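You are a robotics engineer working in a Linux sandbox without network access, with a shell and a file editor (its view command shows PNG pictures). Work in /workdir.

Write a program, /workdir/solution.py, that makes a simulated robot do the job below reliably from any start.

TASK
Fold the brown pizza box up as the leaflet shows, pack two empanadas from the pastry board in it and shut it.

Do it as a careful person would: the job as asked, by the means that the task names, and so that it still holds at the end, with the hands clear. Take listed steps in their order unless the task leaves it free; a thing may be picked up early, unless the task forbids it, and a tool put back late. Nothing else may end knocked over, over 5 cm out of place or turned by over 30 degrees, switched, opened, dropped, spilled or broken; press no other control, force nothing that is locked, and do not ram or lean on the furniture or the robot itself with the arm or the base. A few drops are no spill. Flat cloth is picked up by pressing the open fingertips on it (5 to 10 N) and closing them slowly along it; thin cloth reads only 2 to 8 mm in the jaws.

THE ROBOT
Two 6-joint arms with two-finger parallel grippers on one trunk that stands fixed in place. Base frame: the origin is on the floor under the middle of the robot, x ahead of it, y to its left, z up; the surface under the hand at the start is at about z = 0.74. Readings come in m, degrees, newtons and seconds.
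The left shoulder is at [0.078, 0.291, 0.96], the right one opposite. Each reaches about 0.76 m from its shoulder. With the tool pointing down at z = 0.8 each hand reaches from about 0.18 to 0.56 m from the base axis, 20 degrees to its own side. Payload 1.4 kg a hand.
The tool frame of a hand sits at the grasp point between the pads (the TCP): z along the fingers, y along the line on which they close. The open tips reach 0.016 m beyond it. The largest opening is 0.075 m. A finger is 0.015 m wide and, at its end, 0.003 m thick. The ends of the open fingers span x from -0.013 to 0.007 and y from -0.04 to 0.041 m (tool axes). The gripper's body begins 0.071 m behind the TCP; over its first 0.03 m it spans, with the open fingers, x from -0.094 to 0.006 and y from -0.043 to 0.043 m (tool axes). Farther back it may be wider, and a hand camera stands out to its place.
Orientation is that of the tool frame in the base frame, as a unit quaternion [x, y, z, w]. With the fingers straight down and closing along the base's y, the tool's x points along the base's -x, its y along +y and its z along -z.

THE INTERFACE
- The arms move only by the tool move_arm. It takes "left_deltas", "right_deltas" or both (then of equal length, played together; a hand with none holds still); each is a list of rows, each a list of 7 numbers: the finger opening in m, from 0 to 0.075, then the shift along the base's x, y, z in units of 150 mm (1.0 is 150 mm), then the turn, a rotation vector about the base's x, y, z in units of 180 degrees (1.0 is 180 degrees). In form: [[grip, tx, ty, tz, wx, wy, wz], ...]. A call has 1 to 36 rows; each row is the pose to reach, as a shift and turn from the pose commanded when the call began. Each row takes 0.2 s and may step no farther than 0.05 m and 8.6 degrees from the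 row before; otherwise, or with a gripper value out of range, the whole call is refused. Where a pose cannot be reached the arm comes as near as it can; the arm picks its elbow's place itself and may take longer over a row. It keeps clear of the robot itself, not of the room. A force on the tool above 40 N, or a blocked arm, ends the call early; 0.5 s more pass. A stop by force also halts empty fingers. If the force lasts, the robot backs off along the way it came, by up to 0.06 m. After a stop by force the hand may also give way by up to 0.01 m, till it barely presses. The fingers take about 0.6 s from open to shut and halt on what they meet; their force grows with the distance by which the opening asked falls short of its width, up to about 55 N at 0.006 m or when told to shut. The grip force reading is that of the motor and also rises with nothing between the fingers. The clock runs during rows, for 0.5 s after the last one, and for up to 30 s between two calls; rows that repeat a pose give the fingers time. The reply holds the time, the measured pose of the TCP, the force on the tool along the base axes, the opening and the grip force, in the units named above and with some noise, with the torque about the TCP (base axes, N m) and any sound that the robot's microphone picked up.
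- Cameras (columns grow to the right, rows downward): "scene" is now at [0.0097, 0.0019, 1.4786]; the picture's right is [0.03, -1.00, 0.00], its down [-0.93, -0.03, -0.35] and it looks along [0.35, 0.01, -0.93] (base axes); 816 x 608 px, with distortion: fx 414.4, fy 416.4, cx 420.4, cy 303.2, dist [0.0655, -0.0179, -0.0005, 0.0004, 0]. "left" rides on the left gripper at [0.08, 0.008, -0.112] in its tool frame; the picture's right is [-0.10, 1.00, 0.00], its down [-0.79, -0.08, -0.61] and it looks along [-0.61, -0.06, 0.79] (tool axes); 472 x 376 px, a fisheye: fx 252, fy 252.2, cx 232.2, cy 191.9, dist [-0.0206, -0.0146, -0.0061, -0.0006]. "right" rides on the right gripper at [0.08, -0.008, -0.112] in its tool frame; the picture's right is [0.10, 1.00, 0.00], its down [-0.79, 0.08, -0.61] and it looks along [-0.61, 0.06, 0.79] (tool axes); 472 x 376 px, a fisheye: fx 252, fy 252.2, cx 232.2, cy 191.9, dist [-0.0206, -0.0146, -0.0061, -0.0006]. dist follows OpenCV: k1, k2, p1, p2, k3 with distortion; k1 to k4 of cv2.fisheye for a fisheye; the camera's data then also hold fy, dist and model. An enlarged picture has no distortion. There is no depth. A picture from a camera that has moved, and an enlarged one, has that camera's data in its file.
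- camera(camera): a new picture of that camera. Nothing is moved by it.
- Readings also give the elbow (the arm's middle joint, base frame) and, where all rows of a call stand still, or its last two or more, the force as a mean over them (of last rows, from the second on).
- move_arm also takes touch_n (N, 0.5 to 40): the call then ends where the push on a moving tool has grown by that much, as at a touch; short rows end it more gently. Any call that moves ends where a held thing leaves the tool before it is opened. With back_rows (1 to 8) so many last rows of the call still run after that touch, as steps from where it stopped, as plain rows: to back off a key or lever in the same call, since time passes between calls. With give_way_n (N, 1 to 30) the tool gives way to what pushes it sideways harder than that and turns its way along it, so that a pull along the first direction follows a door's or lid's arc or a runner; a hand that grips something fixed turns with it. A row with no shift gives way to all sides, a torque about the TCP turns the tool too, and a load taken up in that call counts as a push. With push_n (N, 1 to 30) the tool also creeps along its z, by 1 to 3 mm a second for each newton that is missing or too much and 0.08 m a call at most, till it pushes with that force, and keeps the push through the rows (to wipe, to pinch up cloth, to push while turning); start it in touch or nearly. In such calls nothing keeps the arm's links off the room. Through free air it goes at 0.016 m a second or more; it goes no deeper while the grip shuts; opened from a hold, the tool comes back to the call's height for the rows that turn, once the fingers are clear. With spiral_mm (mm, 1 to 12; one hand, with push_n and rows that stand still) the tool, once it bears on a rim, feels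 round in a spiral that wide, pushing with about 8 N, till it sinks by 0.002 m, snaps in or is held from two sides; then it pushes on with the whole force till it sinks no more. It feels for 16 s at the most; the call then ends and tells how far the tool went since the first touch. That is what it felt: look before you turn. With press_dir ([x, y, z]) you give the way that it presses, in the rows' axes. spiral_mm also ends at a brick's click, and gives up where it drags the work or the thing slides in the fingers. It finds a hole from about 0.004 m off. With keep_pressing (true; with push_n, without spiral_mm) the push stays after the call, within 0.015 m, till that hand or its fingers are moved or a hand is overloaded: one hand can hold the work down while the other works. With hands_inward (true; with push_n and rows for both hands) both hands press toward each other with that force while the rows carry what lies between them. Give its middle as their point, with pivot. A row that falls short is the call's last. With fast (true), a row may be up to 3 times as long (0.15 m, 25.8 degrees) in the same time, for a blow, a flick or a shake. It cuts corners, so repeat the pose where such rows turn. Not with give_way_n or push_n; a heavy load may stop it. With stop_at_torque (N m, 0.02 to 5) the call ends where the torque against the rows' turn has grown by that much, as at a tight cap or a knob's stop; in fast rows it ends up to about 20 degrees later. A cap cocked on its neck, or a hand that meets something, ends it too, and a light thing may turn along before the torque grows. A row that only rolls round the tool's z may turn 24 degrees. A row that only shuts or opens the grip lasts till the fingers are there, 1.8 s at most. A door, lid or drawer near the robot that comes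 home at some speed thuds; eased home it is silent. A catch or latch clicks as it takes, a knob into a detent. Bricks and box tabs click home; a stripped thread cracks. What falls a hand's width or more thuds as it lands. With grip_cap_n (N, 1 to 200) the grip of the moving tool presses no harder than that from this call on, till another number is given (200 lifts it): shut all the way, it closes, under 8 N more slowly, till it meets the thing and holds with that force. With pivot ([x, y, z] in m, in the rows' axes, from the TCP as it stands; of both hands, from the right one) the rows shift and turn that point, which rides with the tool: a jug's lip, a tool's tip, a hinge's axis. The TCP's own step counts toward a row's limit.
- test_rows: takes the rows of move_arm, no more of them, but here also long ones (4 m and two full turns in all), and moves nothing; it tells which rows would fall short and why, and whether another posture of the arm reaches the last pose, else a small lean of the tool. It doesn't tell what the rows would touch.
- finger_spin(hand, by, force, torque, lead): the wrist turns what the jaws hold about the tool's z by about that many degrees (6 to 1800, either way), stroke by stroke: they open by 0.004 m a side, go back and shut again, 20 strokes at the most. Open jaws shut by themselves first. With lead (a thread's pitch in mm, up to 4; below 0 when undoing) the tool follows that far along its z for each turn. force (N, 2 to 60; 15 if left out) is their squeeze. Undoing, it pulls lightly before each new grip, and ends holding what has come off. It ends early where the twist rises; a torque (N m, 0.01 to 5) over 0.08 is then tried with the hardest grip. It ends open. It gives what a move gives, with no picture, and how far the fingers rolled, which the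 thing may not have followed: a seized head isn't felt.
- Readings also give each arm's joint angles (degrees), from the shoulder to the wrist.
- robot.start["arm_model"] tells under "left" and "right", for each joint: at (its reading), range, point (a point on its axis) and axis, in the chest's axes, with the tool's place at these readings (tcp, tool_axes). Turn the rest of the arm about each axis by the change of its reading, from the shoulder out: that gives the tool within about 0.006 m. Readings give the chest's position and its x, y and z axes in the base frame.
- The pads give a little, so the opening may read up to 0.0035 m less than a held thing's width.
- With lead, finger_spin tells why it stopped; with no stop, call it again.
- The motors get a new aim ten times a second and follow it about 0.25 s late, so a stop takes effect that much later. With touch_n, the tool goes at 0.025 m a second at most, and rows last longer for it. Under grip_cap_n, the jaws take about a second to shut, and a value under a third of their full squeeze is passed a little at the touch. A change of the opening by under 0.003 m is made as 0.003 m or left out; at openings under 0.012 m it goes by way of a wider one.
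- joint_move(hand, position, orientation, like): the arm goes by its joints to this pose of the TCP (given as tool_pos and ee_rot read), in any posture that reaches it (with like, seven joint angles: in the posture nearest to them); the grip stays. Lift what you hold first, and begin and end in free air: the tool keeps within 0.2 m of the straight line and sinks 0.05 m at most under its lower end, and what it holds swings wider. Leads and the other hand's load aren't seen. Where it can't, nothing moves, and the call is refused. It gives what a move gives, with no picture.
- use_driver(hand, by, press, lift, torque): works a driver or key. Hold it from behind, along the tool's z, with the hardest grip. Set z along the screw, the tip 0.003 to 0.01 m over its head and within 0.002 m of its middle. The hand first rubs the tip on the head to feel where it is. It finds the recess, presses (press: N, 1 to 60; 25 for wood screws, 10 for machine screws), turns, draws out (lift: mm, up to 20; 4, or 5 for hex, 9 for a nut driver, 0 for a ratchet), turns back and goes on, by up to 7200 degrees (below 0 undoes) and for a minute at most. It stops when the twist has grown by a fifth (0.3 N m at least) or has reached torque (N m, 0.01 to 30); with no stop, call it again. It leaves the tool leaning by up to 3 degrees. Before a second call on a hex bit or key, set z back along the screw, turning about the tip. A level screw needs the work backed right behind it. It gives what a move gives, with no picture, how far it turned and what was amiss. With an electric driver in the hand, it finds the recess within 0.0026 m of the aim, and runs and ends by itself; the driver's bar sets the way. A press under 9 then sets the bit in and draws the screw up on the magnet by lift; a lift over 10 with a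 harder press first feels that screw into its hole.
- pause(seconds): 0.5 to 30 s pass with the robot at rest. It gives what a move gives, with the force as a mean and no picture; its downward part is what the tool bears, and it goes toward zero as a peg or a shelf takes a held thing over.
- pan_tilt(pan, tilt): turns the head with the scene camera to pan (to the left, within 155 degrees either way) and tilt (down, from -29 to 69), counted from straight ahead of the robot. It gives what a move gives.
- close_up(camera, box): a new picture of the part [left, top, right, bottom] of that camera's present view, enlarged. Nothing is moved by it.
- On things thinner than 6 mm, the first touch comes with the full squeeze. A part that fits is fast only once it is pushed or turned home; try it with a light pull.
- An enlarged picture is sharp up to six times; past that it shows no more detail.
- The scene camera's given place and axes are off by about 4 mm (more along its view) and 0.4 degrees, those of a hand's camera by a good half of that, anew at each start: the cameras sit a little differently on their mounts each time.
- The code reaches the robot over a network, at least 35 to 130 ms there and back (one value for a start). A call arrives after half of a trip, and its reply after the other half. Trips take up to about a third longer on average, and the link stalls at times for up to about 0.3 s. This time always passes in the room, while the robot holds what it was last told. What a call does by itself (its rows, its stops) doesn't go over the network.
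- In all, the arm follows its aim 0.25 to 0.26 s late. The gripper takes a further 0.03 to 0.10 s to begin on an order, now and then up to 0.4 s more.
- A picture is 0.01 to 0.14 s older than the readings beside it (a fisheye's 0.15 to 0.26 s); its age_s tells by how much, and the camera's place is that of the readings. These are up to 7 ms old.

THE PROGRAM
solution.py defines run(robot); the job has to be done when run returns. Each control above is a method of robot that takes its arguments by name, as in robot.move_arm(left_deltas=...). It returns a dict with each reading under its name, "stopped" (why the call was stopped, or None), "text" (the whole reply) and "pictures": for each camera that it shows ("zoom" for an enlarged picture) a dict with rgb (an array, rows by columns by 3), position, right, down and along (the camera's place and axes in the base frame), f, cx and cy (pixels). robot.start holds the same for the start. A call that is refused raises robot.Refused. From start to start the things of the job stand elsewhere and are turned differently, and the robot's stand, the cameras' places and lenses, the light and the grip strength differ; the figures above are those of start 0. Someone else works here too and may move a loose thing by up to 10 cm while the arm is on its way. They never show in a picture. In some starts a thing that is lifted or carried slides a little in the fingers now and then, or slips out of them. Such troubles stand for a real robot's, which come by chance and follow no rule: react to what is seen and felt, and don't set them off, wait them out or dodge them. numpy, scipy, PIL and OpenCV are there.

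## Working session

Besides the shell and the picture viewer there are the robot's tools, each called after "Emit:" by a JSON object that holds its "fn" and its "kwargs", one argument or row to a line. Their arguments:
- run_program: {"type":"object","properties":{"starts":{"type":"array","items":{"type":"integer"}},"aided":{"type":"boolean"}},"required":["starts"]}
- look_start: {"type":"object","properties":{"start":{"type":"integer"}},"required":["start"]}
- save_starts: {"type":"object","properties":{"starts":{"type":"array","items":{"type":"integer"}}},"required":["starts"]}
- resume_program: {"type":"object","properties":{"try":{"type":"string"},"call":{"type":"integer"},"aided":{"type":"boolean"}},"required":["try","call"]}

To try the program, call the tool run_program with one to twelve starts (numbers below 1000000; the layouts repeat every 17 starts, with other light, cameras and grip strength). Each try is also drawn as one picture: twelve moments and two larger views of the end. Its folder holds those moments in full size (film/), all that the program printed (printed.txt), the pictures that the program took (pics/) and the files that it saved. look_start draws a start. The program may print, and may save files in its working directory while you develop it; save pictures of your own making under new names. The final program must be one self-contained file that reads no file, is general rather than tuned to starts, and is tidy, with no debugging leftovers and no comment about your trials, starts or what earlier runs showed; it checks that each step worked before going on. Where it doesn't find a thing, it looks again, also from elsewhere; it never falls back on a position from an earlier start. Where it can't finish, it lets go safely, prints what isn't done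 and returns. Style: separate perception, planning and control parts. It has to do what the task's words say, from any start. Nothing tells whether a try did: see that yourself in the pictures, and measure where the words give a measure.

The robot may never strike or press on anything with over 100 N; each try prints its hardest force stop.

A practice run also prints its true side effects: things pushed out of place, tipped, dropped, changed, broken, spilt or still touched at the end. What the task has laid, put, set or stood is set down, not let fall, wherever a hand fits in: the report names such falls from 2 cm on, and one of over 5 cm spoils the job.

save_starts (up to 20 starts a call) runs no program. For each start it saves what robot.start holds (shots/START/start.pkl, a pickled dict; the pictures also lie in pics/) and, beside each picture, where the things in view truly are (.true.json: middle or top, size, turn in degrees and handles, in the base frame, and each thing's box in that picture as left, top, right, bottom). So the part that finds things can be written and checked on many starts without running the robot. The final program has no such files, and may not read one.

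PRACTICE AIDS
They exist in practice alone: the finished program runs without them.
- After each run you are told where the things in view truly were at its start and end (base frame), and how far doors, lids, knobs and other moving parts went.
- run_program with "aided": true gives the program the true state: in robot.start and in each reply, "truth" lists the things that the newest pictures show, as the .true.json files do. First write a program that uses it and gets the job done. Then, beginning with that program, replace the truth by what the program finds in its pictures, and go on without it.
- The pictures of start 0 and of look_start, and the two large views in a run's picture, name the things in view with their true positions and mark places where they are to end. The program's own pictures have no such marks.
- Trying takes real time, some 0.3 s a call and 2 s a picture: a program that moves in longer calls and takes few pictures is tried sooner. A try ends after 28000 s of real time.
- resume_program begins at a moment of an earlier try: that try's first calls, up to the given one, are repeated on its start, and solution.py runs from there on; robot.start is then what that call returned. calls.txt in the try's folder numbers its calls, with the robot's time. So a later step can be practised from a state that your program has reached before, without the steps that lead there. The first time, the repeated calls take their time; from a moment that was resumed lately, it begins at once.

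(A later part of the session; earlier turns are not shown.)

View /workdir/pics/s.png

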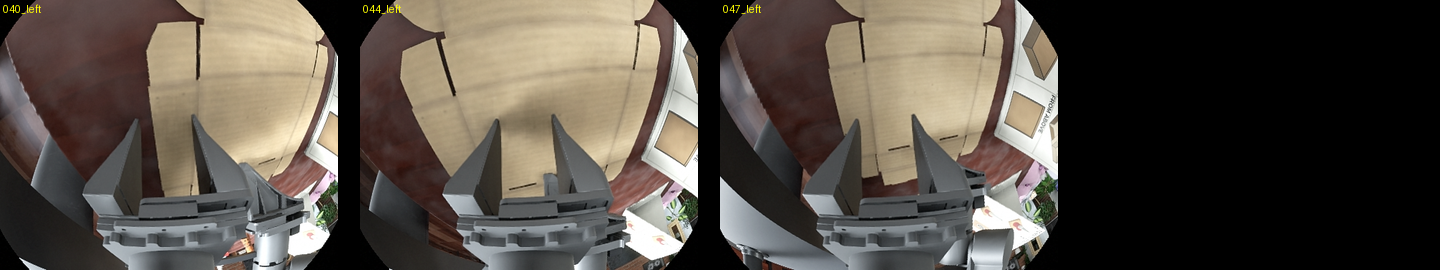

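```bash
cd /workdir; ls dev runs
```

```text
dev:
an1.py
an2.py
an3.py
an4.py
an5.py
an6.py
an7.py
cal1.py
calib.pkl
crop.py
dry.py
e1.py
e10.py
e11.py
e12.py
e13.py
e2.py
e3.py
e4.py
e5.py
e6.py
e7.py
e8.py
e9.py
flat.py
geom.py
kin.py
lib0.py
lib1.py
mk.sh
prim.py
rect.py
sheet.py
top.py

runs:
002_start2
003_start16
004_start16
005_start16
005_start3
006_start16
006_start3
007_start16
008_start16
009_start16
010_start16
011_start16
012_start16
013_start16
014_start16
015_start16
016_start16
017_start16
018_start16
019_start16
```

```bash
cd /workdir/dev; cat lib1.py
```

```text
import numpy as np, pickle, cv2, time
from scipy.spatial.transform import Rotation as Rot
from scipy.optimize import least_squares
np.set_printoptions(precision=1, suppress=True, linewidth=170)
_LOG = []
def log(*a):
    with open('log.txt', 'a') as f: print(*a, file=f)
DOWN = np.diag([-1., 1., -1.]); MM = 1e-3; TABLE = 0.740; CARD = 0.003
J6 = [0, 1, 3, 4, 5, 6]
def rodr(a, t):
    K = np.array([[0, -a[2], a[1]], [a[2], 0, -a[0]], [-a[1], a[0], 0]]); return np.eye(3)+np.sin(t)*K+(1-np.cos(t))*(K@K)
def rot(axis, deg):
    a = np.asarray({'x': (1, 0, 0), 'y': (0, 1, 0), 'z': (0, 0, 1)}[axis] if isinstance(axis, str) else axis, float)
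    return rodr(a/np.linalg.norm(a), np.radians(deg))
def rvec(R): return Rot.from_matrix(R).as_rotvec()
def rexp(v):
    n = np.linalg.norm(v); return np.eye(3) if n < 1e-12 else rodr(v/n, n)
def project(c, P):
    d = np.asarray(P)-np.asarray(c['position']); x = d@np.asarray(c['right']); y = d@np.asarray(c['down']); z = d@np.asarray(c['along'])
    m = c.get('model')
    if m == 'fisheye':
        r = np.hypot(x, y)+1e-12; t = np.minimum(np.arctan2(r, z), 1.35); k = c['dist']; td = t*(1+k[0]*t**2+k[1]*t**4+k[2]*t**6+k[3]*t**8); a, b = x/r*td, y/r*td
    else:
        a, b = x/z, y/z
        if m == 'radial':
            k = c['dist']; r2 = a*a+b*b; f = 1+k[0]*r2+k[1]*r2**2+k[4]*r2**3
            a, b = a*f+2*k[2]*a*b+k[3]*(r2+2*a*a), b*f+k[2]*(r2+2*b*b)+2*k[3]*a*b
    return c['cx']+c['f']*a, c['cy']+c.get('fy', c['f'])*b
class Kin:
    def __init__(s, start, name):
        m = start['arm_model'][name]; o = np.array(start['chest position']); A = np.array(start['chest axes']).T
        s.at = np.radians(np.array(m['at'])[J6]); s.lim = np.radians(np.array(m['range'])[J6])
        s.pt = np.array(m['point'])[J6]@A.T+o; ax = np.array(m['axis'])[J6]@A.T; s.ax = ax/np.linalg.norm(ax, axis=1)[:, None]
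        s.p0 = A@np.array(m['tcp'])+o; s.R0 = Rot.from_matrix(A@np.array(m['tool_axes']).T).as_matrix()
    def fk(s, q, full=False):
        R = np.eye(3); t = np.zeros(3); P = []; A = []
        for i in range(6):
            P.append(R@s.pt[i]+t); A.append(R@s.ax[i])
            Q = rodr(s.ax[i], q[i]-s.at[i]); t = t+R@(s.pt[i]-Q@s.pt[i]); R = R@Q
        p = R@s.p0+t; R = R@s.R0
        if not full: return p, R
        P = np.array(P); A = np.array(A)
        return p, R, np.vstack([np.cross(A, p-P).T, A.T]), P
    def ik(s, p, R, q=None, lim=None):
        q = (s.at if q is None else q).copy(); lim = s.lim if lim is None else lim
        for it in range(80):
            p1, R1, J, _ = s.fk(q, True); e = np.r_[p-p1, 0.2*rvec(R@R1.T)]; J[3:] *= 0.2
            if np.linalg.norm(e) < 3e-5: return q, True
            d = np.linalg.solve(J.T@J+2e-5*np.eye(6), J.T@e); d *= min(1, 0.3/np.abs(d).max())
            q1 = np.clip(q+d, lim[:, 0], lim[:, 1])
            if np.abs(q1-q).max() < 1e-5: break
            q = q1
        return q, False
LAG = np.radians([.42, .9, 1.0, .9, .95, .95]); SAG = np.radians([0, .1, .15, .1, 0, 0]); PLAY = np.radians([.2, .05, .05, .25, .25, .7])
STIFF = np.array([80, 80, 80, 10, 10, 10.])
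class Unreachable(Exception): pass
class Arm:
    W = np.zeros(6); ff = np.zeros(6)
    def __init__(s, name, r):
        s.name = name; s.kin = Kin(r, name); s.off = np.zeros(6); s.mount = np.zeros(3); s.side = np.zeros(6); s.read(r)
        s.cp, s.cR, s.g = s.p.copy(), s.R.copy(), min(0.075, s.open); s.qd = s.q.copy(); s.obs = []; s.extra = np.zeros((2, 6))
    def read(s, r):
        n = s.name
        s.p = np.array(r[n+'_tool_pos']); s.R = Rot.from_quat(r[n+'_ee_rot']).as_matrix()
        s.tq = np.array(r[n+'_wrist_torque']); s.f = np.array(r.get(n+'_mean force', r[n+'_contact_force'])); s.open = r[n+'_opening']; s.gf = r[n+'_grip_force']
        s.q = s.kin.ik(s.p, s.R, np.radians(np.array(r[n+'_joint angles'])[J6]), s.kin.lim+[-.2, .2])[0]
    def link(s): return s.q+s.off-PLAY*s.side
    def pose(s): return s.kin.fk(s.link())
    def force(s, r):
        p, R, J, _ = s.kin.fk(s.link(), True); Jt = J[:3]+np.cross(J[3:].T, R@r).T
        return np.linalg.lstsq(Jt.T/STIFF[:, None], s.qd+s.ff-s.link(), rcond=None)[0]
    def goal(s): return s.kin.fk(s.qd)
    def solve(s, p, R, q):
        q, ok = s.kin.ik(p, R, q, s.kin.lim+s.off[:, None]+np.radians([2.5, -2.5]))
        if not ok: raise Unreachable(f'{s.name} {p*1000} {np.degrees(q)}')
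        return q
    def path(s, wps, v, w):
        out = []; (p, R), g, q, W = s.goal(), s.g, s.qd, s.W
        for i, wp in enumerate(wps):
            wp = list(wp)+[None]*(5-len(wp)); W1 = wp[4] if wp[4] is not None else W if wp[0] is None else np.zeros(6)
            p1 = p if wp[0] is None else np.asarray(wp[0], float); R1 = R if wp[1] is None else wp[1]; g1 = g if wp[2] is None else wp[2]
            rv = rvec(R1@R.T)
            n = wp[3] or max(1, int(np.ceil(max(np.linalg.norm(p1-p)/(v*0.2), np.degrees(np.linalg.norm(rv))/(w*0.2))-1e-6)))
            ts = np.arange(1, n+1)/n
            if i == len(wps)-1 and not wp[3] and max(np.linalg.norm(p1-p)/0.008, np.linalg.norm(rv)/0.03) > n: ts = np.r_[ts[:-1], 1-np.array([.45, .12, 0])/n]
            for t in ts:
                q = s.solve(p+(p1-p)*t, rexp(rv*t)@R, q); out.append((q, g+(g1-g)*t if g1 > -0.5 and g > -0.5 else g1, W+(W1-W)*t))
            p, R, g, W = p1, R1, g1, W1
        return out
    def commands(s, path):
        out = []
        for q, g, W in path:
            ff = s.kin.fk(q, True)[2].T@W/STIFF
            s.side = np.clip(s.side+(q-s.qd)/np.radians(0.05), -1, 1); s.qd = q; s.g = g; s.W = W; s.ff = ff
            s.qc = q+ff-s.off+(s.lag(q)+PLAY)*s.side-SAG
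            out.append((*s.kin.fk(s.qc), float(np.clip(g, 0, 0.075))))
        return out
    def load(s, q):
        p, R, J, P = s.kin.fk(q, True)
        pts = np.array([(P[1]+P[2])/2, P[2], (P[2]+P[3])/2, P[3], P[4], p+R@[-0.04, 0, -0.11]]); m = np.array([1.0, 0.5, 0.6, 0.4, 0.4, 0.9]); first = np.array([1, 1, 2, 2, 3, 5])
        return np.array([9.8*(m*(first >= i))@(np.cross(pts-P[i], [0, 0, -1.])@J[3:, i]) for i in range(6)])
    def lag(s, q):
        ex = np.where(s.side > 0, s.extra[0], s.extra[1])
        return np.radians([.42, 0, 0, .6, .9, .95]+np.array([0, .17, .19, .5, .5, 0])*np.abs(s.load(q)))+ex
    def rows(s, cmds):
        rows = [[g]+((p-s.cp)/0.15).tolist()+(rvec(R@s.cR.T)/np.pi).tolist() for p, R, g in cmds]
        s.cp, s.cR = cmds[-1][:2]
        return rows
class Bot:
    def __init__(s, robot):
        s.r = robot; s.h = {n: Arm(n, robot.start) for n in ('left', 'right')}; s.n = 0; s.last = robot.start
        s.scene = {k: v for k, v in robot.start['pictures']['scene'].items() if k != 'rgb'}
    def __getstate__(s): return {k: v for k, v in s.__dict__.items() if k not in ('r', 'last')}
    def call(s, name, **k):
        k.pop('_', None)
        r = getattr(s.r, name)(**k); s.n += 1; s.last = r
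        if 'left_tool_pos' in r:
            for h in s.h.values(): h.read(r)
        for t in r.get('truth', []):
            if t['name'] == 'brown pizza box': s.tbox = t
        return r
    def move(s, left=None, right=None, v=0.15, w=25, **opt):
        ps = {n: s.h[n].path(x, v, w) for n, x in (('left', left), ('right', right)) if x is not None}
        r = s.play(ps, **opt); s.save(str(s.n), False); return r
    def play(s, ps, **opt):
        N = max(len(x) for x in ps.values())
        for x in ps.values(): x += [x[-1]]*(N-len(x))
        raw = {n: [(s.h[n].cp, s.h[n].cR, s.h[n].g)]+s.h[n].commands(x) for n, x in ps.items()}; cs = {n: [] for n in ps}
        for i in range(N):
            m = max(int(max(np.linalg.norm(x[i+1][0]-x[i][0])/0.048, np.degrees(np.linalg.norm(rvec(x[i+1][1]@x[i][1].T)))/8.3))+1 for x in raw.values())
            for n, x in raw.items():
                (p0, R0, g0), (p1, R1, g1) = x[i], x[i+1]
                cs[n] += [(p0+(p1-p0)*k/m, rexp(rvec(R1@R0.T)*k/m)@R0, g1) for k in range(1, m+1)]
        for a in range(0, len(cs[n]), 36):
            r = s.call('move_arm', **{n+'_deltas': s.h[n].rows(x[a:a+36]) for n, x in cs.items()}, **opt)
            if r['stopped'] or 'short' in r['text']:
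                log('STOP', r['stopped'], [l for l in r['text'].split('\n') if 'short' in l])
                for n in ps:
                    h = s.h[n]; h.cp, h.cR = h.p.copy(), h.R.copy(); h.qd = h.link()
                return r
        for n in ps:
            h = s.h[n]
            with open('k.txt', 'a') as f: print(*np.r_[h.q-h.qc, h.kin.fk(h.q, True)[2].T@np.r_[h.f, h.tq]].round(4), file=f)
        for l in r['text'].split('\n'):
            if l.split(':')[0].split('_')[0].split(' ')[0] not in ('clock', 'left', 'right', 'chest', 'head'): log('TEXT', l)
        return r
    def settle(s, name, tol=1.2, n=3):
        h = s.h[name]
        for it in range(n):
            e = h.qd-h.link(); (p, R), (pg, Rg) = h.pose(), h.goal()
            if it == 0:
                with open('fr.txt', 'a') as f: print(name, *np.r_[h.load(h.qd), h.side, np.degrees(h.lag(h.qd)+e*h.side)].round(3), file=f)
            if np.linalg.norm(p-pg) < tol*MM and np.linalg.norm(rvec(R@Rg.T)) < 0.012: break
            for j in range(6):
                if abs(e[j]) < np.radians([.08, .08, .1, .15, .15, .3][j]): continue
                if abs(h.side[j]) == 1: h.extra[int(h.side[j] < 0), j] = np.clip(h.extra[int(h.side[j] < 0), j]+0.8*e[j]*h.side[j], -0.012, 0.02)
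                if e[j]*h.side[j] > 0 or abs(e[j]) > np.radians([.15, .15, .2, .3, .3, .6][j]): h.side[j] = np.sign(e[j])
            s.play({name: [(h.qd, h.g, h.W)]*2})
    def zoom(s, P, half=70):
        u, v = project(s.scene, np.asarray(P, float)); hx, hy = half, half*608/816
        u = np.clip(u, hx, 816-hx); v = np.clip(v, hy, 608-hy)
        return s.call('close_up', camera='scene', box=[int(u-hx), int(v-hy), int(u+hx), int(v+hy)])['pictures']['zoom']
    def hzoom(s, name, P, half=45):
        h = s.h[name]; p, R = h.pose(); sg = 1 if name == 'left' else -1
        A = np.array([[-0.10*sg, 1, 0], [-0.79, -0.08*sg, -0.61], [-0.61, -0.06*sg, 0.79]])@R.T
        c = dict(position=p+R@[0.08, 0.008*sg, -0.112], right=A[0], down=A[1], along=A[2], model='fisheye', f=252, cx=232, cy=190, dist=[-.0206, -.0146, -.0061, 0])
        u, v = project(c, np.asarray(P, float)); hx, hy = half, half*376/472
        u = np.clip(u, hx, 472-hx); v = np.clip(v, hy, 376-hy)
        return s.call('close_up', camera=name, box=[int(u-hx), int(v-hy), int(u+hx), int(v+hy)])['pictures']['zoom']
    def look(s, cam):
        pic = s.call('camera', camera=cam)['pictures'][cam]
        if cam == 'scene': s.scene = {k: v for k, v in pic.items() if k != 'rgb'}
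        return pic
    def angles(s):
        t = {x['name'].replace('brown pizza box', 'B').strip(): x for x in s.last.get('truth', [])}
        return ' '.join(f"{''.join(w[0] for w in k[2:].split()).upper() if ' ' in k[2:] else k[2:]}={x['now']:.1f}" for k, x in sorted(t.items()) if 'now' in x and k[0] == 'B' and abs(x['now']) > 0.45) + (f" |{np.round(s.loc(np.array(t["B"]["centre"]))).astype(int)}{t["B"]["yaw"]:.0f},{t["B"]["tilt"]}" if 'B' in t else '')
    # box frame helpers (mm, z above the table)
    def W(s, u, v, z): return s.c+s.B@np.array([u, v, z])*MM
    def loc(s, P): return s.B.T@(P-s.c)/MM
    def aim(s, cam, lu=0, lv=0):
        t = np.hypot(lu, lv); return s.B@(rot((-lv, lu, 0), t) if t else np.eye(3))@rot('z', cam-180)@DOWN
    def at(s, uvz, R, g=0., finger=0, n=None, F=(0, 0, 0), cmd=None):
        F = s.B@np.asarray(F, float); r = R@tip(g, finger)
        return (s.W(*uvz)-r, R, g if cmd is None else cmd, n, np.r_[F, np.cross(r, F)])
    def rep(s, tag, name, finger=0):
        h = s.h[name]; p, R = h.pose(); pg, Rg = h.goal()
        log(f"{s.n} {tag} {name[0]} tip{s.loc(p+R@tip(h.open if finger else 0, finger))} goal{s.loc(pg+Rg@tip(h.g if h.g >= 0 else h.open, finger)).round().astype(int)} F{s.B.T@h.force(tip(h.open, finger))} o{h.open*1000:.0f}/{h.gf:.0f} {s.angles()}")
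    def save(s, tag, say=True):
        pickle.dump(s, open(f'ck_{tag}.pkl', 'wb')) if False else pickle.dump(dict(bot={k: v for k, v in s.__getstate__().items() if k != 'h'}, h={n: {k: (v if k != 'kin' else v.__dict__) for k, v in h.__dict__.items()} for n, h in s.h.items()}), open(f'ck_{tag}.pkl', 'wb'))
        if say: log('CHECKPOINT', tag, 'call', s.n)
    @staticmethod
    def load(robot, path):
        d = pickle.load(open(path, 'rb')); s = Bot.__new__(Bot); s.__dict__.update(d['bot']); s.r = robot; s.last = robot.start; s.h = {}
        for n, x in d['h'].items():
            h = s.h[n] = Arm.__new__(Arm); h.__dict__.update(x); h.kin = Kin.__new__(Kin); h.kin.__dict__.update(x['kin'])
        return s
def tip(g=0., finger=0): return np.array([0.0035, finger*g/2, 0.016])
```

```bash
cd /workdir/dev; cat prim.py; cat e13.py; cat mk.sh
```

```text
def sync(b,cam='scene'):
    if cam=='scene': pic=b.zoom(b.W(0,40,20),95)
    else: pic=b.look(cam)
    T={t['name']:t for t in b.last['truth']}; t=b.tbox
    ax=[np.array(T[k]['pivot']) for k in ('brown pizza box front wall','brown pizza box back wall') if k in T]
    b.c=np.r_[t['centre'][:2],TABLE]; b.B=rot('z',t['yaw'])
    if len(ax)==2: d=ax[1]-ax[0]; b.B=rot('z',(t['yaw']+np.degrees(np.arctan2(-d[0],d[1])))/2)
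    log(b.n,'sync',b.c*1000,t['yaw'],b.angles()); return pic
def side_of(b,R,n): return 1 if R[:,1]@(b.B@np.r_[n[0],n[1],0])>0 else -1
def press(b,uv,R,N,z=3,top=70):
    return [b.at((*uv,top),R),b.at((*uv,z+8),R),b.at((*uv,z),R,n=2),b.at((*uv,z),R,n=3,F=(0,0,-N))]
def rise(b,name,dz=70):
    p,R=b.h[name].goal(); return [(p,R,None,2),(p+[0,0,dz*MM],R)]
def cs(d): return np.cos(np.radians(d)),np.sin(np.radians(d))
class Flap:
    def __init__(s,b,name,c,n,L,R,g=0.045): s.b,s.name,s.c,s.n,s.L,s.R,s.g=b,name,np.array(c,float),np.array(n,float),L,R,g; s.f=side_of(b,R,n)
    def at(s,x,z,n=None,F=(0,0)): return s.b.at((*(s.c+s.n*x),z),s.R,s.g,s.f,n,(*(s.n*F[0]),F[1]))
    def arc(s,ph,r,radial,tang,n=2,dz=0):
        c,k=cs(ph); return s.at(r*c,1.5+r*k+dz,n,(-radial*c-tang*k,-radial*k+tang*c))
    def go(s,tag,wps,**k): s.b.move(**{s.name:wps},**k); s.b.rep(tag,s.name,s.f)
    def near(s): return [s.at(s.L+4,70),s.at(s.L+4,8)]
    def lift(s,push=8,T=1.5,phs=(8,16,26,36,46)):
        L=s.L; s.b.settle(s.name)
        s.go('lift',[s.at(L+4,0,3),s.at(L+4,0,2,(0,-1.5)),s.at(L,0.5,3,(-push,-2.5)),s.at(L,0.5,3,(-push,0))]+[s.arc(p,L,push,T) for p in phs])
        s.go('back',[s.arc(phs[-1]-10,L,0,0,2),s.at(L+8,0.6*L,2),s.at(L+8,3,3)])
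    def fold(s,T=4,last=172):
        L=s.L; r=0.72*L
        s.go('under',[s.at(L,3,2,(-1,0)),s.at(L*.97,3,2,(-4,0)),s.arc(30,L,3,1.5,2,-9),s.arc(48,L,2,2.5,2,-10),s.arc(65,r*.95,0,T*.6,3),s.arc(90,r*.9,0,T*.7,3)])
        s.go('over',[s.arc(115,r,0,T*.85,3),s.arc(140,r,0,T,3),s.arc(160,r,0,T*1.3,2,2),s.arc(last,r,0,T*2.2,2,2),(None,None,None,2)])
    def leave(s):
        L=s.L; s.go('leave',[s.arc(150,.72*L,0,1,2),s.arc(110,.72*L,0,0,3),s.at(12,.8*L,3),s.at(14,L+30)])
def run(robot):
    b=Bot.load(robot,'/workdir/runs/009_start16/ck_cal.pkl')
    RH=b.aim(180,-10,-32)
    for k,sg in enumerate((-1,1)):
        f=Flap(b,'left',(81.5*sg,45),(sg,0),43.2,b.aim(90,12*sg,5))
        b.move(left=f.near(),right=press(b,(-10,-50),RH,22) if k==0 else None); b.rep('hold','right')
        f.lift(); b.look('left'); b.rep('l','left'); f.fold(); b.look('left'); b.rep('f','left'); f.leave(); sync(b,'left')
    b.move(left=[b.at((0,150,150),b.aim(90))]); sync(b)
#!/bin/bash
cd /workdir; cat dev/lib1.py dev/flat.py dev/cal1.py dev/prim.py "$@" > solution.py
```

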